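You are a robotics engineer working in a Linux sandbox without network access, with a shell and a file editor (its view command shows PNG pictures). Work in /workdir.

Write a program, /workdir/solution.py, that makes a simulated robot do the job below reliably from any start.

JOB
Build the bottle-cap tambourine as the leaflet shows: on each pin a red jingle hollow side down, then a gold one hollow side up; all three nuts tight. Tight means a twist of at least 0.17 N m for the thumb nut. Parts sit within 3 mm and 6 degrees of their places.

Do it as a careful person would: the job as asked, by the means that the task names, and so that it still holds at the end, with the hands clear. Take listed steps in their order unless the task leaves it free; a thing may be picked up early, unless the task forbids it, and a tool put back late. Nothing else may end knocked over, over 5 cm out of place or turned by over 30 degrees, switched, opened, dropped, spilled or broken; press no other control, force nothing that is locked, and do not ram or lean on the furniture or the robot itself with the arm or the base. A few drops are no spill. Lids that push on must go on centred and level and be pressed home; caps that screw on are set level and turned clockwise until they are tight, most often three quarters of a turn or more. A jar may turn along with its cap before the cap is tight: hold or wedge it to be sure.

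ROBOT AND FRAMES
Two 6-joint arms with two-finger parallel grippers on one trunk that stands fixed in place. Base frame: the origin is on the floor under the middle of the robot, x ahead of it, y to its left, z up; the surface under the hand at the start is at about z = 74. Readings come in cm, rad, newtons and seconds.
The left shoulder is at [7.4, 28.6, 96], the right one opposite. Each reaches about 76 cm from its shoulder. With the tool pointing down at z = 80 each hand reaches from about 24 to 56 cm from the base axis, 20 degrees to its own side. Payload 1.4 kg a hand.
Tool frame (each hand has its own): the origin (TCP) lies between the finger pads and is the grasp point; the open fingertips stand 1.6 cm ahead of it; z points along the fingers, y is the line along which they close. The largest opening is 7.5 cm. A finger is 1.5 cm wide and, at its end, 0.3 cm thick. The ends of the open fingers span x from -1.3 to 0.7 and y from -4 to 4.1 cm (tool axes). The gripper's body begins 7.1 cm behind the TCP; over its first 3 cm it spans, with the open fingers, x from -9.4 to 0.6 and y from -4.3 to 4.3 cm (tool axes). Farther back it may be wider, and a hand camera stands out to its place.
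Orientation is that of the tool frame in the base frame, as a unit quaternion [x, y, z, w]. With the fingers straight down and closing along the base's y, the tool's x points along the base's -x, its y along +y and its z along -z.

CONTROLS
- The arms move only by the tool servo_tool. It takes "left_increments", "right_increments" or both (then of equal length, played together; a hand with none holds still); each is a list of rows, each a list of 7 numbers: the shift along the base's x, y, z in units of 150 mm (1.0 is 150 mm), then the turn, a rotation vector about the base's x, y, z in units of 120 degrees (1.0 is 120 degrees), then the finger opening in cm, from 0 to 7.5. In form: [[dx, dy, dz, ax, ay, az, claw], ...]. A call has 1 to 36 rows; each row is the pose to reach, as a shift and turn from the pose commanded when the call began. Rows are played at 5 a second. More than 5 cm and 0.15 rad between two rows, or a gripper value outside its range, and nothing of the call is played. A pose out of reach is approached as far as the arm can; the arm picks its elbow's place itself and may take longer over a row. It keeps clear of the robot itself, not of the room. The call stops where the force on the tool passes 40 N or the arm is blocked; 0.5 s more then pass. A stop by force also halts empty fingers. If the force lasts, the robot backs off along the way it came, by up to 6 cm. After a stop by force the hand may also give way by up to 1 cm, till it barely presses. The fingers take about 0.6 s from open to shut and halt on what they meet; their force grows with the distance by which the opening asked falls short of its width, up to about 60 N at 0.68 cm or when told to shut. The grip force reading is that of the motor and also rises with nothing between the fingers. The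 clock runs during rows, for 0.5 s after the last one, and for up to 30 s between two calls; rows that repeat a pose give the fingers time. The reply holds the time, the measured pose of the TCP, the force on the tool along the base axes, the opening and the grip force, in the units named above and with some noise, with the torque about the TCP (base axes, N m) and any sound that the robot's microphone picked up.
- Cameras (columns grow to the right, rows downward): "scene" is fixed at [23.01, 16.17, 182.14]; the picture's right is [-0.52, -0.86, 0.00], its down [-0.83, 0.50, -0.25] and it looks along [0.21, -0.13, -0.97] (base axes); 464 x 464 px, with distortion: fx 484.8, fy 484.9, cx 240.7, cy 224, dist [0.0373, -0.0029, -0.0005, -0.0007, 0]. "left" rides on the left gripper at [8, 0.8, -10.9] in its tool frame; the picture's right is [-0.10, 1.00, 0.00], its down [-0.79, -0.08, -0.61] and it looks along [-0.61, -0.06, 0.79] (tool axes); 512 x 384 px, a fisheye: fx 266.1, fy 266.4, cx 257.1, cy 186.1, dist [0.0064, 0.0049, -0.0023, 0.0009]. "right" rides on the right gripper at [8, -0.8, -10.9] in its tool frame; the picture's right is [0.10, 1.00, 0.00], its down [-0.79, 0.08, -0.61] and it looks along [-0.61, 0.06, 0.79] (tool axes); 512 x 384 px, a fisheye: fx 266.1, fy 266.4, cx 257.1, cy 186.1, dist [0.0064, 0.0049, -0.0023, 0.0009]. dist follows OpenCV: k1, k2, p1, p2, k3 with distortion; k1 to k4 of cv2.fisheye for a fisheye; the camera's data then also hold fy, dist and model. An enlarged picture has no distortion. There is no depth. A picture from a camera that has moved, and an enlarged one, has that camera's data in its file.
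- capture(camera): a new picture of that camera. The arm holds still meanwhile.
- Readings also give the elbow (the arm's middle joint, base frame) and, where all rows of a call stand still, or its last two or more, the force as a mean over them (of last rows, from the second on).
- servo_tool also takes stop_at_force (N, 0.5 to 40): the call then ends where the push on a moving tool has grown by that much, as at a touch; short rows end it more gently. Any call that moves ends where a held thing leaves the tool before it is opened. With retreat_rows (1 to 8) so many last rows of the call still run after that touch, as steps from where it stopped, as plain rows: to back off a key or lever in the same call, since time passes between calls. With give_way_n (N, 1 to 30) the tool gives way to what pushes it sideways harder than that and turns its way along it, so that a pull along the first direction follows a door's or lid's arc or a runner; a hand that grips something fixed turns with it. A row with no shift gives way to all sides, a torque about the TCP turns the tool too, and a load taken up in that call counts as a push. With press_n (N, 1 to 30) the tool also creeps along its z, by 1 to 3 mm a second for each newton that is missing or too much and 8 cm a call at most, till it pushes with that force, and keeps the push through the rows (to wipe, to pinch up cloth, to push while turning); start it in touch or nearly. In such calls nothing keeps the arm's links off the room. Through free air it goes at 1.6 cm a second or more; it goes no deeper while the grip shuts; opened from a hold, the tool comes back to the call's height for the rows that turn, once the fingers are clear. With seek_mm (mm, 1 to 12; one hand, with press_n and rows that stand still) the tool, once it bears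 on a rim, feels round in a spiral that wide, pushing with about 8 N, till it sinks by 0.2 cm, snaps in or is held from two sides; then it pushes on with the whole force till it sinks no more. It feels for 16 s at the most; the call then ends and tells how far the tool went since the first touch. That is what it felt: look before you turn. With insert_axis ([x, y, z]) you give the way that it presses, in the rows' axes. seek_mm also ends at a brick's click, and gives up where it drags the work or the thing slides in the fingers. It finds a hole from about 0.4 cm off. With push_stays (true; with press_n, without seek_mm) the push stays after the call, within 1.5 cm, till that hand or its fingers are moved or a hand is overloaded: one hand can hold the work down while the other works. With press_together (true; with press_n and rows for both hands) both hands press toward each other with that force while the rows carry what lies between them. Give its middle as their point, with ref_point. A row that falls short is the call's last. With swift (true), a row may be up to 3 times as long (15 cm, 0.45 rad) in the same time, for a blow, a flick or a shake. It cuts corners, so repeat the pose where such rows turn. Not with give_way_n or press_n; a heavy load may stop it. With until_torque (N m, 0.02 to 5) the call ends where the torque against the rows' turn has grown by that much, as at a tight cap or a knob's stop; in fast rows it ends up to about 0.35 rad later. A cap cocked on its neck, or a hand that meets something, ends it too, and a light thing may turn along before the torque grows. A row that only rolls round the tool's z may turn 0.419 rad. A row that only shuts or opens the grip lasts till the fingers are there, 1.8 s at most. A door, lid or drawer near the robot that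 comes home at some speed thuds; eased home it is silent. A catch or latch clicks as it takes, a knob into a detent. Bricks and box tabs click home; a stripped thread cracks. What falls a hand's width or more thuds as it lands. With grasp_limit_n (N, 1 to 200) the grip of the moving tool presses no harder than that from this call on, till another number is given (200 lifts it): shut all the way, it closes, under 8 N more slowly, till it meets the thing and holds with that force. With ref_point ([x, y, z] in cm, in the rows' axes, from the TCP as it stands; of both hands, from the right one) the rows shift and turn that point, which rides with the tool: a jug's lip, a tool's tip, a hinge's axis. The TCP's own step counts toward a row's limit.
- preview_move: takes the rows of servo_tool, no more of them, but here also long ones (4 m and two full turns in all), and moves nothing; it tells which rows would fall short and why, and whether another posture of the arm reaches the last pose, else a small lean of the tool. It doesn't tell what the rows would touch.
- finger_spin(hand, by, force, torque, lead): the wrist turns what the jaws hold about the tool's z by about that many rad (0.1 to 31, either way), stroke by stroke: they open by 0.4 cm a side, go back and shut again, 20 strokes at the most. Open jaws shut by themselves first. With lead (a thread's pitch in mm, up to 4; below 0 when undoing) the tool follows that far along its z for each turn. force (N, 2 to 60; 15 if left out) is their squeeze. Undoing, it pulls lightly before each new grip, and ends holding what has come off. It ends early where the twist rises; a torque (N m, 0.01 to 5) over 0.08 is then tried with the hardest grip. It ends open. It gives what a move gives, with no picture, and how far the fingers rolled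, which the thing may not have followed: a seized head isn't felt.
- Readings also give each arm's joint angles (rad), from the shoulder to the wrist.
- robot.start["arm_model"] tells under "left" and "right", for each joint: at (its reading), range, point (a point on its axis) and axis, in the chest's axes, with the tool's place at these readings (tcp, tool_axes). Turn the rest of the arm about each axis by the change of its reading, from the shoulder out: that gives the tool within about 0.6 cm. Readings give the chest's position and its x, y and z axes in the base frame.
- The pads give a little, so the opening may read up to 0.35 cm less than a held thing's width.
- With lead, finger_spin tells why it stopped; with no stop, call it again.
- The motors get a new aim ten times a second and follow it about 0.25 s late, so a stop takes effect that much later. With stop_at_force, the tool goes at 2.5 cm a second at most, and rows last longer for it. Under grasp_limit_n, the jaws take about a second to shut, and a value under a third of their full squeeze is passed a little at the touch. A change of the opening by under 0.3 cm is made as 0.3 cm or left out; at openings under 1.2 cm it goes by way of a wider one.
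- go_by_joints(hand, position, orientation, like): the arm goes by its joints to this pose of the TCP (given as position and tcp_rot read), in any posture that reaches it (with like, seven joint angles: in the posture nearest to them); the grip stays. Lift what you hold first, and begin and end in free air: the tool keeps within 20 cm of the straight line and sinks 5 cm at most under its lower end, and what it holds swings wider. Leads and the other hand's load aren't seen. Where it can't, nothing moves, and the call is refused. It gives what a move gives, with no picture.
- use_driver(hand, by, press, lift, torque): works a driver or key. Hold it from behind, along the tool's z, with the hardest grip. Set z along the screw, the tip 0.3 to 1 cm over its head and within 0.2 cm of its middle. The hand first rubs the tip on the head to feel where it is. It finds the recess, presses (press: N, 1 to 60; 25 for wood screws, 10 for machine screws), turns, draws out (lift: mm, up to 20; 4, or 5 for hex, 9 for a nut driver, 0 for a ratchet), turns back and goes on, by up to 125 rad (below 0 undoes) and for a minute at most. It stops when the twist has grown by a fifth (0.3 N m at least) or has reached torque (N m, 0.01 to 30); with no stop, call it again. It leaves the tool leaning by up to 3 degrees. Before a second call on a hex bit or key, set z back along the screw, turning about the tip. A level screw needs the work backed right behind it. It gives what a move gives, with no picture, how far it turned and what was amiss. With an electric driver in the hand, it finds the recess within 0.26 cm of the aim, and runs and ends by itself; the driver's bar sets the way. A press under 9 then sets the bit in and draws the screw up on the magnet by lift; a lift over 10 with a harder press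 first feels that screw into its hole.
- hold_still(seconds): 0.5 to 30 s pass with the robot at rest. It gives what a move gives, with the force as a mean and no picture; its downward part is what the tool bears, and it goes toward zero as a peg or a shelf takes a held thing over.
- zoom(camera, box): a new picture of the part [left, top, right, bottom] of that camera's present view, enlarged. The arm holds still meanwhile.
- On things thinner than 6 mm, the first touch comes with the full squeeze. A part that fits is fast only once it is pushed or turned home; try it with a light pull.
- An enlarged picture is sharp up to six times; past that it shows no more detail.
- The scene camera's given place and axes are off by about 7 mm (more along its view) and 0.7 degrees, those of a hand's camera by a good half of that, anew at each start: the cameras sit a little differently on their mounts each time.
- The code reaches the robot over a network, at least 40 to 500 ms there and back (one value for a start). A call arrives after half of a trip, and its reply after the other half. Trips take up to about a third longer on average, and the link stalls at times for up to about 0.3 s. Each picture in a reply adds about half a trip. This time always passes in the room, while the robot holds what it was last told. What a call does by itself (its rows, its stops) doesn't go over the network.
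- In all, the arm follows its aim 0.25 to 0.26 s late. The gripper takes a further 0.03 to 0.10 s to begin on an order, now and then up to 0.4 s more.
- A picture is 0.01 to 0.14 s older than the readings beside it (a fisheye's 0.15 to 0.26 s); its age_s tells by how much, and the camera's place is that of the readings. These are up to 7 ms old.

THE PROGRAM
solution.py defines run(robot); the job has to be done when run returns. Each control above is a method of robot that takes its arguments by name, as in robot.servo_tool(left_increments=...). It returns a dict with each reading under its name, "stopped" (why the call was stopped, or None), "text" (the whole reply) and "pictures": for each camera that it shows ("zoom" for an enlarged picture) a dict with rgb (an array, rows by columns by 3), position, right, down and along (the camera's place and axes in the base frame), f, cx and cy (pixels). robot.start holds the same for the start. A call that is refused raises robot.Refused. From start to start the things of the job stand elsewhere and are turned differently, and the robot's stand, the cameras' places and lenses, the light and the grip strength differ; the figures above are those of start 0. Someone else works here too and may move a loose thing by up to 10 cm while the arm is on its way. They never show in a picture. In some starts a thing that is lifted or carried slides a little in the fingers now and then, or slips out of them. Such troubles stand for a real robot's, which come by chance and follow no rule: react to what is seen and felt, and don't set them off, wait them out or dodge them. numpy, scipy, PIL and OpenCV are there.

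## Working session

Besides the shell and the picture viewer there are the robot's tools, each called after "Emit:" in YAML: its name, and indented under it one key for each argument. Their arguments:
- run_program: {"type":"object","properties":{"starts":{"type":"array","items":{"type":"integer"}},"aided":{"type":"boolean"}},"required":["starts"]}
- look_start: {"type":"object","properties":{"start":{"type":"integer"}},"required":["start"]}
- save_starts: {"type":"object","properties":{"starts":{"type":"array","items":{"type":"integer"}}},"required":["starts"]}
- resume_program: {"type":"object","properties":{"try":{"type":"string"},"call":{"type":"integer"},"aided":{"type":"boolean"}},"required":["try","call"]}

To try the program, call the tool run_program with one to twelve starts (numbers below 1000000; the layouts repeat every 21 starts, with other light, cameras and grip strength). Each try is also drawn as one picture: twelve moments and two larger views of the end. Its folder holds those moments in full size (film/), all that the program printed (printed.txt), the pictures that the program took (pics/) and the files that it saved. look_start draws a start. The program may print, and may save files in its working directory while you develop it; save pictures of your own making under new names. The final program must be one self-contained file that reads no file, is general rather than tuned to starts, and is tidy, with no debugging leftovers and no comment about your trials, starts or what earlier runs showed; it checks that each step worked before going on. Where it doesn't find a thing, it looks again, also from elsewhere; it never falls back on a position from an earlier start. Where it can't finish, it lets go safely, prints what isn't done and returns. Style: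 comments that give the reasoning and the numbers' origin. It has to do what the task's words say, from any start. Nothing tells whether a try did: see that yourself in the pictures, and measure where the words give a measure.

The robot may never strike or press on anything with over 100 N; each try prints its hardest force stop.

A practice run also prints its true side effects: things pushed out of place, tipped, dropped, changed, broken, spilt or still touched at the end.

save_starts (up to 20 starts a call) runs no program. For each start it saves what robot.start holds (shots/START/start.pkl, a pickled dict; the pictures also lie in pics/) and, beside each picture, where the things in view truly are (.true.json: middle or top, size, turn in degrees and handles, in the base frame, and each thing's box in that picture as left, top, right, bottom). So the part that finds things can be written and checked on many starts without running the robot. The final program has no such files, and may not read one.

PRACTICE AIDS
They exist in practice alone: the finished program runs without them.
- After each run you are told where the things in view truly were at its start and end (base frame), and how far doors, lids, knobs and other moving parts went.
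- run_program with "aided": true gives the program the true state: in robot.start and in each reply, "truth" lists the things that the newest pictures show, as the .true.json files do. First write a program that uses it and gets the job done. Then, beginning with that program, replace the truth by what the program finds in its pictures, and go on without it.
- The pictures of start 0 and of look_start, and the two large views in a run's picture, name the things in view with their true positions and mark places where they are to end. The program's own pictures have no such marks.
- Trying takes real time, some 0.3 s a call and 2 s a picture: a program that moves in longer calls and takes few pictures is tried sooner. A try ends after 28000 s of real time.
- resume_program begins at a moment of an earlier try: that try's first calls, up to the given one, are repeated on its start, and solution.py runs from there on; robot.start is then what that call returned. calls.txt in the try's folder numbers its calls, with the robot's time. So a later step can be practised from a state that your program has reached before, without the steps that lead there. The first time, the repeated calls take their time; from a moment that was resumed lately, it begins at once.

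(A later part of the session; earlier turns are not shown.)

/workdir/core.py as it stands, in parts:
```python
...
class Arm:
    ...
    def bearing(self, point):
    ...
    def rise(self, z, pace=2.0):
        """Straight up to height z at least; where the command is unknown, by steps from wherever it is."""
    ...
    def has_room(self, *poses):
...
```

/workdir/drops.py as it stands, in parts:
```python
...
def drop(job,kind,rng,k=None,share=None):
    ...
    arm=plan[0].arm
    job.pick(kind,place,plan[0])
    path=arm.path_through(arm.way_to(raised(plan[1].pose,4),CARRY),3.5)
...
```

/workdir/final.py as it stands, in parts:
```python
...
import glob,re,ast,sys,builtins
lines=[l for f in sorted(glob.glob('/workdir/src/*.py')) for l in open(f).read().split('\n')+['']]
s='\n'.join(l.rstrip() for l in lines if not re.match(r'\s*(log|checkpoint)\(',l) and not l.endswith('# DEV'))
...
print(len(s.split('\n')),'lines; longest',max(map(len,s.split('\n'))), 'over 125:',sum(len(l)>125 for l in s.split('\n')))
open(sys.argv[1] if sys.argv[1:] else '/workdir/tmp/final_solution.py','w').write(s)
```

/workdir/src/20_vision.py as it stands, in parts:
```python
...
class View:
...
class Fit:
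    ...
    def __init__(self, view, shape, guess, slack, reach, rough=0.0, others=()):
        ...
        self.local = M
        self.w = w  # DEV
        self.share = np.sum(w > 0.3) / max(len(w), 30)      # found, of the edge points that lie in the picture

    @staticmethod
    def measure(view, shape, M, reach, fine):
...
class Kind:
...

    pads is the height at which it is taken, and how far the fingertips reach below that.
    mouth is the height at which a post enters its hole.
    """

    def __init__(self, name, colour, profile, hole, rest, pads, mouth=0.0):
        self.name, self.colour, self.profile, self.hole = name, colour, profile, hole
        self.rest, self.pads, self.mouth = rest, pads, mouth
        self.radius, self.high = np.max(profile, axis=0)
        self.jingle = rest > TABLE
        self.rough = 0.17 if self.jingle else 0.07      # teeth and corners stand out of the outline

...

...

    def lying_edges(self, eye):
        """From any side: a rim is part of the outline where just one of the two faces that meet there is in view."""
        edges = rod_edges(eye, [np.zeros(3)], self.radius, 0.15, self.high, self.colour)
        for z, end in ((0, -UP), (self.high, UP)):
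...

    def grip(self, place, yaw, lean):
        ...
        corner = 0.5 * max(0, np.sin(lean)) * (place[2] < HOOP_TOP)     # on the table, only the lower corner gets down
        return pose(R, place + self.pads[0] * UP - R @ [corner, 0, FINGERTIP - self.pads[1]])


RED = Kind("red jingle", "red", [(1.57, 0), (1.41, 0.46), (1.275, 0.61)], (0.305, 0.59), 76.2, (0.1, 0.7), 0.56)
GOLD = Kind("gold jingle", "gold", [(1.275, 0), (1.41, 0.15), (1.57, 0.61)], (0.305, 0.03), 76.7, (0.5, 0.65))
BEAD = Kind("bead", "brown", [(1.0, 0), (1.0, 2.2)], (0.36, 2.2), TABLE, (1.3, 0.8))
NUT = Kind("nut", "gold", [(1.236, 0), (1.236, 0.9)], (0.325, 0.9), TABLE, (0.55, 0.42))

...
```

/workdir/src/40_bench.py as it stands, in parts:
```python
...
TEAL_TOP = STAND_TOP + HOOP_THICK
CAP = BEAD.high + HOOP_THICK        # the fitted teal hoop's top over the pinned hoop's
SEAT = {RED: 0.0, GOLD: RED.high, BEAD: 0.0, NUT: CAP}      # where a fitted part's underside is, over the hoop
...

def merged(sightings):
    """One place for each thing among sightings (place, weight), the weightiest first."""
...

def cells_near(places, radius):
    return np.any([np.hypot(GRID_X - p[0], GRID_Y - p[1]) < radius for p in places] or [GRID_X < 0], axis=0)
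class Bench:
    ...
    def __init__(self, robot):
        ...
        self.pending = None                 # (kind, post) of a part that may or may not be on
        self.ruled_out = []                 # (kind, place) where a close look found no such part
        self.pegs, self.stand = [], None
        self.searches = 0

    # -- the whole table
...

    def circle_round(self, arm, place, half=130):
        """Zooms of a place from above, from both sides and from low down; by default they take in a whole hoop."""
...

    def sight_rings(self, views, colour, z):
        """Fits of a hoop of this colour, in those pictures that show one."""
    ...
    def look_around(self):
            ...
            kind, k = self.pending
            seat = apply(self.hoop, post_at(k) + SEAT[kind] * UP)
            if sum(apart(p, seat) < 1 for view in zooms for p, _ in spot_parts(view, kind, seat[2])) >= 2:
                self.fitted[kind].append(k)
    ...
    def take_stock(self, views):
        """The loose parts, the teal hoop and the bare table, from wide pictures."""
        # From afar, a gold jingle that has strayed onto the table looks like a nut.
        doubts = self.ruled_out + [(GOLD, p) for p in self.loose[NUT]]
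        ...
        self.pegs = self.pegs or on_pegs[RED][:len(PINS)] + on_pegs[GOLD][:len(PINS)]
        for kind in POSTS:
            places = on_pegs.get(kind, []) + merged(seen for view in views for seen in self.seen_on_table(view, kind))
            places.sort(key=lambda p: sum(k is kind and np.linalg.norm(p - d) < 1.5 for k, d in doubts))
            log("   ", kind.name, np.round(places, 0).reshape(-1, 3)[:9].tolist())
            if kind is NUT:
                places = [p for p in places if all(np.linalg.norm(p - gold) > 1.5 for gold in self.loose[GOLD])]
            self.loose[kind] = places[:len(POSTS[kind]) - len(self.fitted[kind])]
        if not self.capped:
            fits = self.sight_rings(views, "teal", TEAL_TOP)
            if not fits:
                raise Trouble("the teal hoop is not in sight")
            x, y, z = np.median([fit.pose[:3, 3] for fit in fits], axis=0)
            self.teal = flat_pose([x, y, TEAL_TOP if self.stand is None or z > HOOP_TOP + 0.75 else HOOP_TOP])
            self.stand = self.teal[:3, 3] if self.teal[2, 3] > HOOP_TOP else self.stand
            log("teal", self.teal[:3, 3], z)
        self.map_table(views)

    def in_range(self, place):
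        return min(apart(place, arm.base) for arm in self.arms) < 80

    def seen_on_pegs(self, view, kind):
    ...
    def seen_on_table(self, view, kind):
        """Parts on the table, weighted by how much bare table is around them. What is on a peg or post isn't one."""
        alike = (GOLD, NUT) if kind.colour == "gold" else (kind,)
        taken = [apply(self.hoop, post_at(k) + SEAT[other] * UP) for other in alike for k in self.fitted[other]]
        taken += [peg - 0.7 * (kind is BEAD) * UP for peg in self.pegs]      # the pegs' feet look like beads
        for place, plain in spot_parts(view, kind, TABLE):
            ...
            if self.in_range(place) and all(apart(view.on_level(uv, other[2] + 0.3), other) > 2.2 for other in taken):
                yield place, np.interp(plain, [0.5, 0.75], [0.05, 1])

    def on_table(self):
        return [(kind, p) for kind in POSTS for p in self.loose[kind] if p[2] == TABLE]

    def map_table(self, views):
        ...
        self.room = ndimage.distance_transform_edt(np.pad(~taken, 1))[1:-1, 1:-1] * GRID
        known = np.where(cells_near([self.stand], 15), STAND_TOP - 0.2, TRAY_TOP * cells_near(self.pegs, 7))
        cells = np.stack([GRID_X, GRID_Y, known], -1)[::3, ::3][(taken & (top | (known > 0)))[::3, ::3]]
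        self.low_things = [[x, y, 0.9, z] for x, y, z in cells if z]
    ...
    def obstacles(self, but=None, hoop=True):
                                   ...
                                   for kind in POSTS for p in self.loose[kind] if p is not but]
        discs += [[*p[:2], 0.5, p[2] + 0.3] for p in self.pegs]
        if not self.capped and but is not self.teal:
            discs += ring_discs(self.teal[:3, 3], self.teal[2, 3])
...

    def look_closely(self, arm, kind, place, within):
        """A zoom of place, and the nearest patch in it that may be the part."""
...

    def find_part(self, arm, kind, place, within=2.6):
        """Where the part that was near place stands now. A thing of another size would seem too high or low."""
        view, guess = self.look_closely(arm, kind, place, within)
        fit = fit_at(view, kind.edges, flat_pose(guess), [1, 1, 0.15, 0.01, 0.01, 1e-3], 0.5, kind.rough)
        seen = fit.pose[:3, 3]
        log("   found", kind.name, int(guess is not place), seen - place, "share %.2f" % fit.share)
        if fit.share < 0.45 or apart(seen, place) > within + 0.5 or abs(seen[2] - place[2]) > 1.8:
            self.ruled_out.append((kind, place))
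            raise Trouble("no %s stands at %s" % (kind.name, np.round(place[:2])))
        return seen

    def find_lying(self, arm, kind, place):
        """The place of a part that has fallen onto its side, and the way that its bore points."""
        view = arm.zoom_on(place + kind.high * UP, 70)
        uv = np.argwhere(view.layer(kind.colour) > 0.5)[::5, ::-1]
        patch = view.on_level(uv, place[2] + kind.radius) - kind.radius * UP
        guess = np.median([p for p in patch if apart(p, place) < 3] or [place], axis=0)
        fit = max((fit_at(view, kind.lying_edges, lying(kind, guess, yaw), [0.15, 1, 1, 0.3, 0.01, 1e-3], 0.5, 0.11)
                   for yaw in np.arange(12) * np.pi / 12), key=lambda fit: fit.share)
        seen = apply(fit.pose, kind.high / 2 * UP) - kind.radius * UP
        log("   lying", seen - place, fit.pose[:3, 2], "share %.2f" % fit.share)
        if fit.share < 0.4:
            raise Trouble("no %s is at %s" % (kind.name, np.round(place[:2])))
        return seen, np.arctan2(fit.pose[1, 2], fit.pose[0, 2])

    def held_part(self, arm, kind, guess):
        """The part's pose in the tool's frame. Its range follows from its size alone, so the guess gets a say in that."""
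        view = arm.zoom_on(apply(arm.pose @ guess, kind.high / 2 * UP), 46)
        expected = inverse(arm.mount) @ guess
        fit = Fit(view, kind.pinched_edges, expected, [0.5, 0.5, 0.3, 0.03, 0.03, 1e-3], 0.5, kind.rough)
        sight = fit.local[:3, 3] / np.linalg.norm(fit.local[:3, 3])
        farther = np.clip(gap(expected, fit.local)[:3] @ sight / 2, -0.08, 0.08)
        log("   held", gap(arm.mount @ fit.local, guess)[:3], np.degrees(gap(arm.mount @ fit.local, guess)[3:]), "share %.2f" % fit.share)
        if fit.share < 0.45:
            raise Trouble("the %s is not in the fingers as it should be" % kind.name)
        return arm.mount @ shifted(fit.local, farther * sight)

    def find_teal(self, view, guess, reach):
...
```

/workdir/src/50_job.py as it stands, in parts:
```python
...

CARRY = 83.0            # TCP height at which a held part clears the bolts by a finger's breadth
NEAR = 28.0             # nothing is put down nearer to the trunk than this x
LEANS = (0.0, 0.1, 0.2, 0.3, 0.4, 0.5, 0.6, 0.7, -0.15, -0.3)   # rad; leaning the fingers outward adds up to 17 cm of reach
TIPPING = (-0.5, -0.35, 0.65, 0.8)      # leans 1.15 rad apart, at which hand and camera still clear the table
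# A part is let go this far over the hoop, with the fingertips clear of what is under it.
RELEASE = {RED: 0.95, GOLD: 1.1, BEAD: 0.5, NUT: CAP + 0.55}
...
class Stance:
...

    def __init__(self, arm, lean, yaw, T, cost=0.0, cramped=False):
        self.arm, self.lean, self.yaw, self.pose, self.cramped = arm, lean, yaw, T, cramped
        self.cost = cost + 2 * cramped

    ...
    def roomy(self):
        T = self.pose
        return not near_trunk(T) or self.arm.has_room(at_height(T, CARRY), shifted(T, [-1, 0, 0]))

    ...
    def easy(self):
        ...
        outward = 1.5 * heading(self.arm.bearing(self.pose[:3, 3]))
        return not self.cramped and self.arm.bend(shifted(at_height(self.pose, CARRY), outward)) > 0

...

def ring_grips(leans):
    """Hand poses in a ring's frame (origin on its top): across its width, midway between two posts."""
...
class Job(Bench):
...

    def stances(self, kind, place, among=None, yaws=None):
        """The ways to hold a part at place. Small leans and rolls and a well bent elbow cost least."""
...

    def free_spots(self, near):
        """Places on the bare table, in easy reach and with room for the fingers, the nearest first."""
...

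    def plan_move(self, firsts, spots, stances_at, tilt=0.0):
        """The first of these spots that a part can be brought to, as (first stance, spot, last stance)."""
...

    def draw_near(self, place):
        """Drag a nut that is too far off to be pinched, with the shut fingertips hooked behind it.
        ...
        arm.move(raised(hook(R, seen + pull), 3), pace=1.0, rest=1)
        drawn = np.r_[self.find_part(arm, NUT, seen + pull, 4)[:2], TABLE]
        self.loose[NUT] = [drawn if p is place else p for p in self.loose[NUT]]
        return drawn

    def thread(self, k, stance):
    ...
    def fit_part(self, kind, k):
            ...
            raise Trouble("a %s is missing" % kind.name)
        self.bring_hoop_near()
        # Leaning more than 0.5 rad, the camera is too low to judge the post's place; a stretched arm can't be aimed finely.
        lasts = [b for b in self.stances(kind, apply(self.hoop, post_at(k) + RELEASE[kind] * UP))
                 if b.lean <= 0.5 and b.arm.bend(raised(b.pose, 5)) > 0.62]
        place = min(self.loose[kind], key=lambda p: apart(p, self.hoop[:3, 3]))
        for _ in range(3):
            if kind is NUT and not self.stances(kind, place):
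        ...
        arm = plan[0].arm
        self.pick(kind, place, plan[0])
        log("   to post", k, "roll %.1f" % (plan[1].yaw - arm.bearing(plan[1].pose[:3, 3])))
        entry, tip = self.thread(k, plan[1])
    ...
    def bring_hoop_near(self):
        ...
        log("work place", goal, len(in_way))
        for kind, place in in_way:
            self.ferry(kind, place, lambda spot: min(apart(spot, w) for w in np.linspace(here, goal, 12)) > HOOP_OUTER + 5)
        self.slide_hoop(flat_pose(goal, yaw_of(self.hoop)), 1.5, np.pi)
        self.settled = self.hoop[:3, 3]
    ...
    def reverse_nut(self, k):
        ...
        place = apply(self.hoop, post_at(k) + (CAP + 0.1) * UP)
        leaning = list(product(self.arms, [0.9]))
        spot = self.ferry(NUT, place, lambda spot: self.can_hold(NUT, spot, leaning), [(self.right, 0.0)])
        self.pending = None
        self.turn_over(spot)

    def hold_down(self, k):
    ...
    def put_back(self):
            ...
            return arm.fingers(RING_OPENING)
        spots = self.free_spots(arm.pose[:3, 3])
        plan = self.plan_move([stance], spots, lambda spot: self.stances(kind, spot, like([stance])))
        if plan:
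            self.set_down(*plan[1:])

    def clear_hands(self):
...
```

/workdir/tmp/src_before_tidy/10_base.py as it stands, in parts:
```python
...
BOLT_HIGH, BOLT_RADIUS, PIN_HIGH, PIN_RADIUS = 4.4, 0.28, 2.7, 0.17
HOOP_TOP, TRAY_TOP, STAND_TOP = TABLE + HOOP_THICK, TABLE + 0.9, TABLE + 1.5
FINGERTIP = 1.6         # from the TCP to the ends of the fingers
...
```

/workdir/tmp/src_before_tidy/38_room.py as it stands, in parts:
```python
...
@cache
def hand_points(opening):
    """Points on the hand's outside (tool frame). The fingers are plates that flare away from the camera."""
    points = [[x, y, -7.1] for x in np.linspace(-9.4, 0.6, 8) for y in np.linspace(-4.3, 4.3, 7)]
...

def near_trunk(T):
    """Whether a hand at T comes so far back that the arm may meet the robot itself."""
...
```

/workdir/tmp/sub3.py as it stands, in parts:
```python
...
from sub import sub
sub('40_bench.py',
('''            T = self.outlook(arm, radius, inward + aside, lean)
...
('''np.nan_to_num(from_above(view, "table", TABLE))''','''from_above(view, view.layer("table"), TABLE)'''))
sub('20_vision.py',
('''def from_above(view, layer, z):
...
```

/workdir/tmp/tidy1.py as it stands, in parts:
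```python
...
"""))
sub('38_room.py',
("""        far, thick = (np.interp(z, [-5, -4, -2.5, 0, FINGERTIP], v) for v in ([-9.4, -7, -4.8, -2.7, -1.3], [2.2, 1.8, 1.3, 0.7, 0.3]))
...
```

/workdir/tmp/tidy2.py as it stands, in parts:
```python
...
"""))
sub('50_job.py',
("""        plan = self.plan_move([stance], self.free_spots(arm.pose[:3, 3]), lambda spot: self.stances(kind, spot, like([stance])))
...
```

```bash
cd /workdir && cat > tmp/sub4.py <<'EOF'
import sys,re; sys.path.insert(0,'/workdir/tmp')
from sub import sub
def cut(p,a,b,new):
    p='/workdir/src/'+p; s=open(p).read(); assert s.count(a)==1,(a,s.count(a)); i=s.index(a); j=s.index(b,i)
    open(p,'w').write(s[:i]+new+s[j:])
sub('10_base.py',("HOOP_TOP, TRAY_TOP, STAND_TOP = TABLE + HOOP_THICK, TABLE + 0.9, TABLE + 1.5","HOOP_TOP, TRAY_TOP, STAND_TOP = TABLE + HOOP_THICK, TABLE + 1.2, TABLE + 1.5"))
sub('20_vision.py',
("        self.w = w  # DEV\n",""),
("""        self.share = np.sum(w > 0.3) / max(len(w), 30)      # found, of the edge points that lie in the picture
""","""        self.share = np.sum(w > 0.3) / max(len(w), 30)      # found, of the edge points that lie in the picture
        self.match = w.sum() / max(len(w), 30)
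"""),
('''    mouth is the height at which a post enters its hole.
    """

    def __init__(self, name, colour, profile, hole, rest, pads, mouth=0.0):
        self.name, self.colour, self.profile, self.hole = name, colour, profile, hole
        self.rest, self.pads, self.mouth = rest, pads, mouth
        self.radius, self.high = np.max(profile, axis=0)
''','''    steady is a tilt from which it falls upright: 0.2 to 0.4 rad less than that at which it balances on its rim.
    mouth is the height at which a post enters its hole.
    """

    def __init__(self, name, colour, profile, hole, rest, pads, steady, mouth=0.0):
        self.name, self.colour, self.profile, self.hole = name, colour, profile, hole
        self.rest, self.pads, self.steady, self.mouth = rest, pads, steady, mouth
        self.radius, self.high = np.max(profile, axis=0)
        self.middle = self.high / 2 * UP
        self.rims = np.vstack([circle(r, z, 12)[0] for r, z in profile])
'''),
('''    def lying_edges(self, eye):
        """From any side: a rim is part of the outline where just one of the two faces that meet there is in view."""
        edges = rod_edges''','''    def tumbled_edges(self, eye):
        """From any side. A jingle's hole, 0.6 cm off the plane of its teeth, tells which side is hollow."""
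        if self.jingle:
            hole = hole_edges(*self.hole, "any", count=18) if abs(eye[2]) > 0.45 * np.linalg.norm(eye) else []
            return turned_edges(eye, self.profile, self.colour, count=36) + hole
        # A cylinder's rim is part of the outline where just one of the two faces that meet there is in view.
        edges = rod_edges'''),
('''        return pose(R, place + self.pads[0] * UP - R @ [corner, 0, FINGERTIP - self.pads[1]])
''','''        below = min(self.pads[1], place[2] + self.pads[0] + 0.15 - TABLE)
        return pose(R, place + self.pads[0] * UP - R @ [corner, 0, FINGERTIP - below])

    def astray(self, place):
        """A part that is known to stand on its peg or on the table is listed at just that height."""
        return place[2] not in (TABLE, self.rest)
'''),
("76.2, (0.1, 0.7), 0.56)","76.2, (0.1, 0.7), 1.12, 0.56)"),
("76.7, (0.5, 0.65))","76.7, (0.5, 0.65), 1.55)"),
("TABLE, (1.3, 0.8))","TABLE, (1.3, 0.8), 0.53)"),
("TABLE, (0.55, 0.42))","TABLE, (0.55, 0.42), 0.8)"))
s=open('/workdir/src/20_vision.py').read()
s+='''

def stray_votes(views, kind, known):
    """For each height and cell, how many views show a patch of a kind's colour and size there that no known thing explains.

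    A known thing is an upright cylinder: (foot, radius, height). Returns the heights and the votes.
    """
    r = np.hypot(*np.meshgrid(*[np.arange(-3.5, 3.6, GRID)] * 2)) - kind.radius
    inside, around = r < -0.2, (r > 0.7) & (r < 1.7)
    kernel = (inside / inside.sum() - around / around.sum()).astype(np.float32)
    heights = TABLE + np.arange(0.3, 5, 0.5)
    votes = np.zeros((len(heights), *GRID_X.shape), np.float32)
    for view in views:
        image = view.layer(kind.colour).copy()
        for foot, radius, high in known:
            uv = view.project(foot + np.vstack([circle(radius + 0.3, z, 12)[0] for z in (-0.4, high + 0.4)]))
            if np.abs(uv).max() < 3000:     # else it is beside or behind a zoom's field
                cv2.fillConvexPoly(image, cv2.convexHull(uv.round().astype(np.int32)), 0)
        votes += [from_above(view, image, z) for z in heights]
    return heights, np.array([cv2.filter2D(level, -1, kernel) for level in votes])
'''
open('/workdir/src/20_vision.py','w').write(s)

sub('38_room.py',
('''def near_trunk(T):''','''def overhang(T):
    """How far the back of the fingers, the body or the camera hangs below the TCP."""
    points = hand_points(0)
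    return -(points[points[:, 2] < -2] @ T[2, :3]).min()


def carry_height(T):
    return CARRY + max(0, overhang(T) - FINGERTIP)


def off_table(T):
    return at_height(T, max(T[2, 3], TABLE + 0.8 + overhang(T)))


def near_trunk(T):'''),
('''@cache
def hand_points''','''CARRY = 83.0        # TCP height at which a held part clears the bolts by a finger's breadth


@cache
def hand_points'''))

cut('40_bench.py','def merged(','def cells_near','''def merged(sightings, least=0):
    """One place for each thing among sightings (place, weight) that weigh enough together, the weightiest first."""
    groups = []
    for place, weight in sightings:
        near = [g for g in groups if g[0][2] == place[2] and apart(np.mean(g, axis=0), place) < 2.5]
        near[0].append([*place, weight]) if near else groups.append([[*place, weight]])
    groups.sort(key=lambda g: -np.sum(g, axis=0)[3])
    return [np.median(g, axis=0)[:3] for g in groups if np.sum(g, axis=0)[3] > least]


''')
cut('40_bench.py','    def circle_round(','    def sight_rings','''    def circle_round(self, arm, place, half=130, suits=lambda T: True):
        """Zooms of a place from above, from both sides and from low down; by default they take in a whole hoop."""
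        views, arm.opening = [], 7.5
        sides = [(roll, lean, 28) for roll in (0.9, 0.7, 0.5, 0.3, 1.3) for lean in (0.35, 0.5, 0.62)]
        for choices in ([(0, lean, 31) for lean in (0.05, 0.15, 0.25, 0.35, 0.45, 0.55, -0.15, -0.3)], sides,
                        [(0, 0.65, 27), (0, 0.7, 34)], [(-roll, *rest) for roll, *rest in sides]):
            for roll, lean, distance in choices:
                R = hand_axes(arm.bearing(place) - arm.side * roll, lean)
                sight = R @ [-np.sin(0.33), 0, np.cos(0.33)]      # the middle of what the fingers leave in view
                T = pose(R, place - distance * sight - R @ arm.mount[:3, 3])
                if arm.bend(T) > 0.65 and suits(T):
                    arm.arrive(*([T] if views else arm.way_to(T, 86)), pace=4.5)
                    views.append(arm.zoom([256, 100], half))
                    break
        return views

''')
cut('40_bench.py','        # From afar, a gold jingle that has strayed','        if not self.capped:\n            fits = self.sight_rings(views, "teal"','''        for kind in POSTS:
            needed = len(POSTS[kind]) - len(self.fitted[kind])
            if kind.jingle:
                places = merged(seen for view in views for seen in self.seen_on_pegs(view, kind))
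            else:       # when a part may have been dropped, a new place needs two good sightings
                places = merged((seen for view in views for seen in self.seen_on_table(view, kind)), 1.5 * self.stocked)
            if kind.jingle and self.stocked:        # only one that was never lifted is sure to sit level
                places = [p for p in places if self.listed(kind, p)]
            self.loose[kind] = [p for p in places if not self.doubts(kind, p)][:needed]
            if kind.jingle and not self.stocked:
                self.pegs = self.pegs + self.loose[kind]
            if self.stocked:
                self.list_strays(views, kind, needed)
            log("   ", kind.name, np.round(self.loose[kind], 1).reshape(-1, 3).tolist())
        self.stocked = True
''')
sub('40_bench.py',
("        self.searches = 0\n","        self.searches, self.stocked = 0, False\n"),
("# (kind, place) where a close look found no such part","# (kind, place) where no such part could be found or taken"),
('''    def in_range(self, place):
''','''    def listed(self, kind, place):
        """Whether a part of this kind was left standing there."""
        return any(p[2] == place[2] and apart(p, place) < 1.2 for p in self.loose[kind])

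    def doubts(self, kind, place):
        return sum(other is kind and apart(p, place) < 1.5 for other, p in self.ruled_out)

    def known_things(self, colour, but=None):
        """All of this colour whose place is known, as (foot, radius, height)."""
        things = [(p, kind.radius, kind.high) for kind in POSTS if kind.colour == colour
                  for p in self.loose[kind] + [self.seat(kind, k) for k in self.fitted[kind]] if p is not but]
        if colour == "gold":
            things += [(apply(self.hoop, post_at(k)), PIN_RADIUS, PIN_HIGH) for k in PINS]
        if colour == "brown":
            things += [(np.r_[p[:2], TRAY_TOP], PEG_RADIUS, PEG_TOP - TRAY_TOP) for p in self.pegs]
        return things

    def seat(self, kind, k):
        return apply(self.hoop, post_at(k) + SEAT[kind] * UP)

    def list_strays(self, views, kind, needed):
        """A part that is not accounted for may lie anyhow and on anything."""
        for _ in range(needed - len(self.loose[kind])):
            heights, votes = stray_votes(views, kind, self.known_things(kind.colour))
            votes *= self.in_range([GRID_X, GRID_Y])
            for other, p in self.ruled_out:
                votes[:, cells_near([p], 2.5)] *= 0.7 if other is kind else 1
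            level, *cell = np.unravel_index(votes.argmax(), votes.shape)
            log("    stray", kind.name, GRID_X[tuple(cell)], GRID_Y[tuple(cell)], heights[level], "votes %.1f" % votes.max())
            if votes.max() > 0.5:
                self.loose[kind].append(np.array([GRID_X[tuple(cell)], GRID_Y[tuple(cell)], heights[level]]) - kind.middle)

    def in_range(self, place):
'''),
("        return min(apart(place, arm.base) for arm in self.arms) < 80\n","        return np.minimum(*(apart(place, arm.base) for arm in self.arms)) < 80\n"),
("seat = apply(self.hoop, post_at(k) + SEAT[kind] * UP)\n            if sum","seat = self.seat(kind, k)\n            if sum"),
('''        alike = (GOLD, NUT) if kind.colour == "gold" else (kind,)
        taken = [apply(self.hoop, post_at(k) + SEAT[other] * UP) for other in alike for k in self.fitted[other]]
''','''        alike = (GOLD, NUT) if kind is NUT else (kind,)
        taken = [self.seat(other, k) for other in alike for k in self.fitted[other]] + self.loose[GOLD] * (kind is NUT)
'''),
('''                yield place, np.interp(plain, [0.5, 0.75], [0.05, 1])
''','''                yield place, np.interp(plain, [0.5, 0.75], [0.05, 1]) + 2 * self.listed(kind, place)
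'''),
("for p in self.loose[kind] if p[2] == TABLE]","for p in self.loose[kind] if p[2] < TABLE + 0.5]"),
('''        known = np.where(cells_near([self.stand], 15), STAND_TOP - 0.2, TRAY_TOP * cells_near(self.pegs, 7))
''','''        # The fingertips may brush the stand and the tray.
        known = np.where(cells_near([self.stand], 15), STAND_TOP - 0.2, (TRAY_TOP - 0.3) * cells_near(self.pegs, 7))
'''),
("        discs += [[*p[:2], 0.5, p[2] + 0.3] for p in self.pegs]\n","        discs += [[*p[:2], PEG_RADIUS, PEG_TOP] for p in self.pegs]\n"),
('''CAP = BEAD.high''','''PEG_RADIUS, PEG_TOP = 0.75, 77.0     # the jingles wait on pegs on the tray
CAP = BEAD.high'''))
cut('40_bench.py','    def look_closely(','    def held_part','''    def find_part(self, arm, kind, place, within=2.6):
        """Where the part that was near place stands now. A thing of another size would seem too high or low."""
        view = arm.zoom_on(place + kind.high * UP, 70)
        places = [p for p, _ in spot_parts(view, kind, place[2]) if apart(p, place) < within]
        guess = min(places, key=lambda p: apart(p, place), default=place)
        fit = fit_at(view, kind.edges, flat_pose(guess), [1, 1, 0.15, 0.01, 0.01, 1e-3], 0.5, kind.rough)
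        seen = fit.pose[:3, 3]
        log("   found", kind.name, int(guess is not place), seen - place, "share %.2f" % fit.share)
        if fit.share < 0.45 or apart(seen, place) > within + 0.5 or abs(seen[2] - place[2]) > 1.8:
            self.ruled_out.append((kind, place))
            raise Trouble("no %s stands at %s" % (kind.name, np.round(place[:2])))
        return seen

    def examine(self, kind, place):
        """The pose of a part near place that may lie any way up, from zooms from all sides."""
        arm = min(self.arms, key=lambda arm: apart(place, arm.base))
        self.park(arm.other)

        def suits(T):       # from nearer than x = 14 the robot's stand is in the camera's way
            return (T @ arm.mount)[0, 3] > 14 and not self.cramped(hand_points(7.5), T) and (not near_trunk(T) or arm.has_room(T))

        views = self.circle_round(arm, place + kind.middle, 60, suits)
        if len(views) < 2:
            raise Trouble("no hand can look at the %s at %s" % (kind.name, np.round(place[:2])))
        heights, votes = stray_votes(views, kind, self.known_things(kind.colour, place))
        level, *cell = np.unravel_index((votes * cells_near([place], 6)).argmax(), votes.shape)
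        middle = np.array([GRID_X[tuple(cell)], GRID_Y[tuple(cell)], heights[level]])
        tilts = [np.zeros(3)] + [tilt * heading(k * np.pi / 3) for tilt, count in ((0.8, 6), (1.5, 3)) for k in range(count)]
        guesses = [turn(tilt) @ turn([flip, 0, 0]) for tilt in tilts for flip in (0, np.pi)[:1 + kind.jingle]]
        fit = max((fit_at(views[0], kind.tumbled_edges, pose(R, middle - R @ kind.middle), [1, 1, 1, 0.4, 0.4, 1e-3], 0.8, 0.1, views[1:])
                   for R in guesses), key=lambda fit: fit.match)
        log("   examined", kind.name, len(views), "voted", middle, "fit", apply(fit.pose, kind.middle), "axis", fit.pose[:3, 2], "share %.2f" % fit.share)
        if fit.share < 0.3:
            raise Trouble("no %s lies at %s" % (kind.name, np.round(place[:2])))
        return fit.pose

''')

sub('50_job.py',
("CARRY = 83.0            # TCP height at which a held part clears the bolts by a finger's breadth\n",""),
("TIPPING = (-0.5, -0.35, 0.65, 0.8)      # leans 1.15 rad apart, at which hand and camera still clear the table\n",
"""# A stray part is tipped by taking it at one lean and letting it go at another. Up to these leans hand and camera
# clear the table; to turn a jingle over takes more, so it is let go 2 or 6 cm above it.
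TIPPING, TIPPING_FAR = (0.0, 0.2, 0.45, 0.7, 0.9, -0.3, -0.55), (-0.75, -1.2)
"""),
('''    def __init__(self, arm, lean, yaw, T, cost=0.0, cramped=False):
        self.arm, self.lean, self.yaw, self.pose, self.cramped = arm, lean, yaw, T, cramped
''','''    def __init__(self, arm, lean, yaw, T, place=None, cost=0.0, cramped=False):
        self.arm, self.lean, self.yaw, self.pose, self.place, self.cramped = arm, lean, yaw, T, place, cramped
'''),
("self.arm.has_room(at_height(T, CARRY), shifted(T, [-1, 0, 0]))","self.arm.has_room(at_height(T, carry_height(T)), shifted(T, [-1, 0, 0]))"),
("self.arm.bend(shifted(at_height(self.pose, CARRY), outward)) > 0","self.arm.bend(shifted(at_height(self.pose, carry_height(self.pose)), outward)) > 0"),
('''def ring_grips(leans):''','''def pinch(kind, lies, yaw, lean):
    """The hand's pose across the middle of a part that has the pose lies, the fingertips no lower than what bears it."""
    R, middle = hand_axes(yaw, lean), apply(lies, kind.middle)
    depth = min(0.7, middle[2] - apply(lies, kind.rims)[:, 2].min() + 0.15)
    corner = np.interp(lean, [-0.3, 0, 0.3], [-1.1, 0, 0.65])       # the lowest part of the fingertips
    return pose(R, middle - depth * UP - R @ [corner, 0, FINGERTIP])


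def ring_grips(leans):'''))
cut('50_job.py','    def stances(self','    def free_spots','''    def stances(self, kind, place, among=None, lies=None):
        """The ways to hold a part that stands at place. Small leans and rolls and a well bent elbow cost least.

        One that has the pose lies is held across its level diameter, even where that means brushing something.
        """
        discs, hand, found = self.obstacles(place), hand_points(PART_OPENING if lies is None else 2 * kind.radius + 1), []
        for arm, lean in among or product(self.arms, LEANS):
            failed = sum(old.arm is arm and old.lean == lean for old in self.tried)
            yaws = arm.bearing(place) + np.array([0, 0.5, -0.5, 1, -1, 1.5, -1.5])
            if lies is not None and abs(lies[2, 2]) < 0.97:
                yaws = np.arctan2(lies[1, 2], lies[0, 2]) + np.array([0, np.pi])
            for yaw in yaws:
                T = off_table(kind.grip(place, yaw, lean)) if lies is None else raised(pinch(kind, lies, yaw, lean), 0.35)
                bent = arm.bend(T, at_height(T, carry_height(T)))
                lack = max(0, 0.15 - clearance(apply(T, hand), discs)) if bent > 0.35 else np.inf
                if lack <= (0 if lies is None else 1):
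                    hidden = max(0, 16 - (T @ arm.mount)[0, 3])     # the robot's stand gets in the camera's way
                    roll = wrapped(yaw - arm.bearing(place))
                    cost = abs(lean) + 0.4 * abs(roll) + 1.5 * max(0, 0.8 - bent) + 0.2 * (failed + hidden) + 15 * lack
                    found.append(Stance(arm, lean, yaw, T, place, cost, self.cramped(hand, T)))
        return found

    def pair_up(self, firsts, lasts, cost=None):
        """The cheapest two stances of one arm. Unless a cost says otherwise the lean is kept, and the part stays level."""
        pairs = [(a, b) for a in firsts for b in lasts if a.arm is b.arm and (cost or a.lean == b.lean)]
        for a, b in sorted(pairs, key=lambda pair: pair[0].cost + pair[1].cost + (cost(*pair) if cost else 0)):
            self.park(a.arm.other)
            if a.roomy and b.roomy:
                return a, b

''')
cut('50_job.py','    def plan_move(','    def draw_near','''    def plan_move(self, kind, firsts, spots):
        """Two stances that bring a part, level, to the first of these spots that it can be brought to."""
        for spot in spots if firsts else []:
            pair = self.pair_up(firsts, [last for last in self.stances(kind, spot, like(firsts)) if last.easy])
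            if pair:
                return pair

    def plan_tipping(self, kind, firsts, ends):
        """Two stances that bring a part onto the bare table so that one of the directions ends comes to point up.

        A nut gets there by way of its rim. What can't be done from here leads to a spot where it can.
        """
        steady = 1.8 if kind is NUT and max(end[2] for end in ends) < -0.6 else kind.steady
        among = list(product({first.arm: None for first in firsts}, TIPPING + TIPPING_FAR * kind.jingle))
        lasts = [last for spot in self.free_spots(firsts[0].place)[:72:6] for last in self.stances(BEAD, spot, among) if last.easy]
        open_spots = [last.place for last in lasts if last.lean == max(TIPPING)]

        def cost(first, last):
            upright = max(last.pose[2, :3] @ first.pose[:3, :3].T @ end for end in ends) > np.cos(steady)
            amiss = 0 if upright else 6 + 3 * all(spot is not last.place for spot in open_spots)
            bounce = (carry_height(last.pose) - CARRY) / self.room_at(last.place)[0]
            return amiss + bounce + 0.02 * apart(first.place, last.place)

        return self.pair_up(firsts, lasts, cost)

    # -- small parts

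    def relist(self, kind, old, new):
        self.loose[kind] = [new if p is old else p for p in self.loose[kind]]
        return new

    def hover(self, stance, high, opening):
        """Stop where the fingertips are clear over a part that high."""
        self.tried.append(stance)
        stance.arm.opening = opening
        stance.arm.arrive(*stance.arm.way_to(raised(stance.pose, high + 1.8), CARRY))

    def lift(self, kind, stance, grip, lies, high):
        """Take the part that has the pose lies, with the hand at grip."""
        arm = stance.arm
        arm.come_down(grip, high + 1.2)
        arm.grip(22, 2 * kind.radius)
        self.loose[kind] = [p for p in self.loose[kind] if p is not stance.place]
        self.carried = kind, stance, inverse(arm.pose) @ lies
        arm.move(raised(arm.pose, 1.2), pace=0.5)       # slowly off the peg

    def pick(self, kind, stance):
        log(kind.name, "from", stance.place, stance.arm.name, "lean", stance.lean, "roll %.1f" % (stance.yaw - stance.arm.bearing(stance.place)), "t", stance.arm.reply["t"])
        self.hover(stance, kind.high, PART_OPENING)
        seen = self.find_part(stance.arm, kind, stance.place)
        self.lift(kind, stance, kind.grip(seen, stance.yaw, stance.lean), flat_pose(seen), kind.high)

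    def let_go(self):
        self.carried[1].arm.fingers(PART_OPENING)
        self.carried = None

    def set_down(self, stance):
        """Put the carried part at the stance's place, and return that."""
        kind, _, held = self.carried
        arm, R = stance.arm, stance.pose[:3, :3]
        rims = apply(held, kind.rims) @ R.T
        T = off_table(pose(R, stance.place - [*rims[:, :2].mean(0), rims[:, 2].min()]))
        arm.move(*arm.way_to(raised(T, 1.5), carry_height(T)))
        arm.move(raised(T, -0.3), pace=0.5, free=False)
        arm.relax()
        self.let_go()
        arm.rise(carry_height(T))
        self.loose[kind].append(stance.place)
        self.ruled_out = [(other, p) for other, p in self.ruled_out if apart(p, stance.place) > 3]
        return stance.place

    def ferry(self, kind, place, suits, among=None):
        """Move a part to the nearest free spot that suits, and return that spot."""
        plan = self.plan_move(kind, self.stances(kind, place, among), islice(filter(suits, self.free_spots(place)), 40))
        if not plan:
            self.ruled_out.append((kind, place))
            raise Trouble("no hand can move the %s at %s" % (kind.name, np.round(place[:2])))
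        log("ferry to", plan[1].place)
        self.pick(kind, plan[0])
        return self.set_down(plan[1])

    def retrieve(self, kind, place, up=None):
        """Get a stray part to stand right side up where it can be taken as usual, and return that place.

        Beads and nuts stand on either end, unless up tells which way the end now points that is to be on top.
        """
        self.ruled_out.append((kind, place))        # if this fails, the other parts have their turn first
        for _ in range(6):
            lies = self.examine(kind, place)
            axis, (x, y, z) = lies[:3, 2], apply(lies, kind.middle) - kind.middle
            ends = [axis] if kind.jingle else [axis, -axis] if up is None else [axis * np.sign(axis @ up)]
            place = self.relist(kind, place, np.array([x, y, z if z > TABLE + 0.5 else TABLE]))
            firsts = self.stances(kind, place, product(self.arms, TIPPING), lies)
            if max(end[2] for end in ends) > 0.97 and (self.stances(kind, place) or not firsts):
                return place
            plan = firsts and self.plan_tipping(kind, firsts, ends)
            if not plan:
                break
            first, last = plan
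            log("tip", first.arm.name, "lean", first.lean, last.lean, "roll %.1f %.1f" % (wrapped(first.yaw - first.arm.bearing(place)), last.yaw - last.arm.bearing(last.place)), "cost %.1f %.1f" % (first.cost, last.cost), last.place, "t", first.arm.reply["t"])
            self.hover(first, BEAD.high, 2 * kind.radius + 1)
            view = first.arm.zoom_on(place + kind.middle, 60)
            fit = fit_at(view, kind.tumbled_edges, lies, [0.2, 0.2, 0.2, 0.03, 0.03, 1e-3], 0.5, 0.1)
            log("   again", gap(fit.pose, lies)[:3], "share %.2f" % fit.share)
            lies = fit.pose if fit.share > 0.4 else lies        # from here it may be hidden
            self.lift(kind, first, pinch(kind, lies, first.yaw, first.lean), lies, BEAD.high)
            place = self.set_down(last)
            up = None if up is None else last.pose[:3, :3] @ first.pose[:3, :3].T @ ends[0]
        raise Trouble("no hand can set up the %s at %s" % (kind.name, np.round(place[:2])))

''')
sub('50_job.py',
('''        drawn = np.r_[self.find_part(arm, NUT, seen + pull, 4)[:2], TABLE]
        self.loose[NUT] = [drawn if p is place else p for p in self.loose[NUT]]
        return drawn
''','''        return self.relist(NUT, place, np.r_[self.find_part(arm, NUT, seen + pull, 4)[:2], TABLE])
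'''),
('''        self.bring_hoop_near()
        # Leaning more''','''        self.bring_hoop_near()
        # A stray part comes first, since it may be in the way of the others.
        place = min(self.loose[kind], key=lambda p: (self.doubts(kind, p), not kind.astray(p), apart(p, self.hoop[:3, 3])))
        if kind.astray(place):
            place = self.retrieve(kind, place)
        # Leaning more'''),
('''        place = min(self.loose[kind], key=lambda p: apart(p, self.hoop[:3, 3]))
''',''),
("        self.pick(kind, place, plan[0])\n","        self.pick(kind, plan[0])\n"),
('''        for kind, place in in_way:
''','''        for kind, place in in_way:
            place = self.retrieve(kind, place) if kind.astray(place) else place
'''),
('''        leaning = list(product(self.arms, [0.9]))
        spot = self.ferry(NUT, place, lambda spot: self.can_hold(NUT, spot, leaning), [(self.right, 0.0)])
        self.pending = None
        self.turn_over(spot)
''','''        leaning = list(product(self.arms, [max(TIPPING)]))
        spot = self.ferry(NUT, place, lambda spot: any(s.easy and s.roomy for s in self.stances(NUT, spot, leaning)),
                          [(self.right, 0.0)])
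        self.pending = None
        self.retrieve(NUT, spot, -UP)
'''),
('''        spots = self.free_spots(arm.pose[:3, 3])
        plan = self.plan_move([stance], spots, lambda spot: self.stances(kind, spot, like([stance])))
        if plan:
            self.set_down(*plan[1:])
''','''        plan = self.plan_move(kind, [stance], self.free_spots(arm.pose[:3, 3]))
        if plan:
            self.set_down(plan[1])
'''))
EOF
cp -r src tmp/src_before_stray && python3 tmp/sub4.py && sed -i 's/job.pick(kind,place,plan\[0\])/job.pick(kind,plan[0])/' drops.py && ./build.sh && python3 final.py; grep -n "kind.high / 2 \* UP" src/*.py | cut -c1-140
```

```text
undefined set()
unused set()
unused attrs set()
2014 lines; longest 138 over 125: 3
src/40_bench.py:208:            uv = view.project(place + kind.high / 2 * UP)
src/40_bench.py:350:        view = arm.zoom_on(apply(arm.pose @ guess, kind.high / 2 * UP), 46)
```

```bash
cd /workdir && ls && ls src && wc -l src/*.py && cat harness.py && cat drops.py && cat build.sh && cat final.py
```

```text
__pycache__
build.sh
core.py
dev.py
drops.py
final.py
harness.py
hoopfit.py
last.sh
lg.sh
lib.py
mont.py
pic.py
pics
py
runs
shots
solution.py
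src
start0
stats.py
tape.py
tmp
tr.sh
vis.py
10_base.py
20_vision.py
30_arm.py
35_calibration.py
38_room.py
40_bench.py
50_job.py
   119 src/10_base.py
   443 src/20_vision.py
   337 src/30_arm.py
    56 src/35_calibration.py
    52 src/38_room.py
   368 src/40_bench.py
   683 src/50_job.py
  2058 total
"""Development only: taping, checkpoints and resuming."""
import sys; sys.path.insert(0,'/workdir')
import pickle, io, traceback, numpy as np, core
from tape import Tape, End
np.set_printoptions(precision=2,suppress=True,linewidth=200)
KINDS=lambda:{k.name:k for k in vars(core).values() if isinstance(k,core.Kind)}
class P(pickle.Pickler):
    def persistent_id(s,o):
        if isinstance(o,Tape): return 'robot'
        if isinstance(o,core.Kind): return o.name
class U(pickle.Unpickler):
    def persistent_load(s,i): return s.robot if i=='robot' else KINDS()[i]
def _getstate(v):
    d=dict(v.__dict__); d['layers']={}; return d
core.View.__getstate__=_getstate
def load(path,robot):
    u=U(open(path,'rb')); u.robot=robot; return u.load()
def go(robot,resume=None,body=None,quiet=True,cap=0):
    """resume: (run dir, call)."""
    tape=Tape(robot); tape.cap=cap; base=resume[1] if resume else 0
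    lf=open('log.txt','w')
    def log(*w):
        print('[%d]'%(base+tape.i),*w,file=lf,flush=True)
        if not quiet: print(*w)
    def checkpoint(job):
        with open('ck_%d.pkl'%(base+tape.i),'wb') as f: P(f).dump(job)
        log('checkpoint')
    core.log=log; core.checkpoint=checkpoint
    job=load('/workdir/runs/%s/ck_%d.pkl'%resume,tape) if resume else core.Job(tape)
    with open('ck_start.pkl','wb') as f: P(f).dump(job)
    try: (body or core.Job.build)(job)
    except End: log('CAP'); print('cap')
    except Exception:
        log(traceback.format_exc()); print(traceback.format_exc().strip().split('\n')[-1][:200])
    return job
def offline(d,body=None,upto=None,quiet=True,keep=lambda f:True):
    """Replay a run's tape through the present code; returns the job and all fits made."""
    tape=Tape(None,d+'/tape.pkl',upto or 0); fits=[]
    init=core.Fit.__init__
    def spy(s,view,shape,*a,**k):
        init(s,view,shape,*a,**k); s.shape=shape; s.call=tape.i; s.args=(a,k); s.model=[e for e in shape(core.inverse(s.local)[:3,3])]
        for o in fits[-3:]:
            if o.view is not view: o.view.layers={}
        if keep(s): fits.append(s)
    core.Fit.__init__=spy; core.log=(lambda *w:None) if quiet else (lambda *w:print('[%d]'%tape.i,*w))
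    job=load(d+'/ck_start.pkl',tape)
    try: (body or core.Job.build)(job)
    except End: pass
    except Exception: traceback.print_exc()
    core.Fit.__init__=init
    return job,fits
"""Development only: let go of parts on purpose in mid-carry."""
import numpy as np, core
from core import *
def drop(job,kind,rng,k=None,share=None):
    k=rng.choice([k for k in POSTS[kind] if k not in job.fitted[kind]]) if k is None else k
    lasts=[b for b in job.stances(kind,apply(job.hoop,post_at(k)+RELEASE[kind]*UP)) if b.lean<=0.5 and b.arm.bend(raised(b.pose,5))>0.62]
    cands=[p for p in job.loose[kind]]
    for i in rng.permutation(len(cands)):
        place=cands[i]; plan=job.pair_up(job.stances(kind,place),lasts)
        if plan: break
    else: return None
    arm=plan[0].arm
    job.pick(kind,plan[0])
    path=arm.path_through(arm.way_to(raised(plan[1].pose,4),CARRY),3.5)
    cut=int(len(path)*(rng.uniform(0.15,0.8) if share is None else share))
    rows=arm.rows
    def opened(poses):
        r=rows(poses)
        for i,row in enumerate(next(iter(r.values()))):
            if i>=cut: row[6]=4.2
        return r
    arm.rows=opened
    try: arm.follow(path[:cut+5])
    finally: del arm.rows
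    arm.opening=4.2; job.carried=None
    core.log('DROPPED',kind.name,'row',cut,'of',len(path),arm.pose_at(path[cut])[:3,3])
    arm.rise(CARRY+2)
    return place
#!/bin/bash
cd /workdir; cat src/*.py > core.py
"""Writes the self-contained program: the sources without their logging."""
import glob,re,ast,sys,builtins
lines=[l for f in sorted(glob.glob('/workdir/src/*.py')) for l in open(f).read().split('\n')+['']]
s='\n'.join(l.rstrip() for l in lines if not re.match(r'\s*(log|checkpoint)\(',l) and not l.endswith('# DEV'))
s=re.sub(r'\n{3,}','\n\n\n',s)
s=re.sub(r'(# -{20,} .*)\n\n\n(?!def|class|@)',r'\1\n\n',s).rstrip()+'\n'
t=ast.parse(s)
names=[n for n in ast.walk(t) if isinstance(n,ast.Name)]
loads={n.id for n in names if isinstance(n.ctx,ast.Load)}; attrs={n.attr for n in ast.walk(t) if isinstance(n,ast.Attribute) and isinstance(n.ctx,ast.Load)}
defs={n.name for n in ast.walk(t) if isinstance(n,(ast.FunctionDef,ast.ClassDef))}
stores={n.id for n in names if isinstance(n.ctx,ast.Store)}|{a.arg for a in ast.walk(t) if isinstance(a,ast.arg)}|{h.name for h in ast.walk(t) if isinstance(h,ast.ExceptHandler)}
imps={(a.asname or a.name) for n in ast.walk(t) if isinstance(n,(ast.Import,ast.ImportFrom)) for a in n.names}
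print('undefined',loads-stores-defs-imps-set(dir(builtins)))
print('unused',(defs|imps|{n.id for b in t.body if isinstance(b,ast.Assign) for n in ast.walk(b) if isinstance(n,ast.Name)})-loads-attrs-{'run','__init__'})
print('unused attrs',{n.attr for n in ast.walk(t) if isinstance(n,ast.Attribute) and isinstance(n.ctx,ast.Store)}-attrs)
for f in ast.walk(t):
    if isinstance(f,ast.FunctionDef):
        ns=[n for n in ast.walk(f) if isinstance(n,ast.Name)]
        u=({n.id for n in ns if isinstance(n.ctx,ast.Store)}|{a.arg for a in f.args.args})-{n.id for n in ns if isinstance(n.ctx,ast.Load)}-{'_','self'}
        if u: print('unused in',f.name,u)
print(len(s.split('\n')),'lines; longest',max(map(len,s.split('\n'))), 'over 125:',sum(len(l)>125 for l in s.split('\n')))
open(sys.argv[1] if sys.argv[1:] else '/workdir/tmp/final_solution.py','w').write(s)
```

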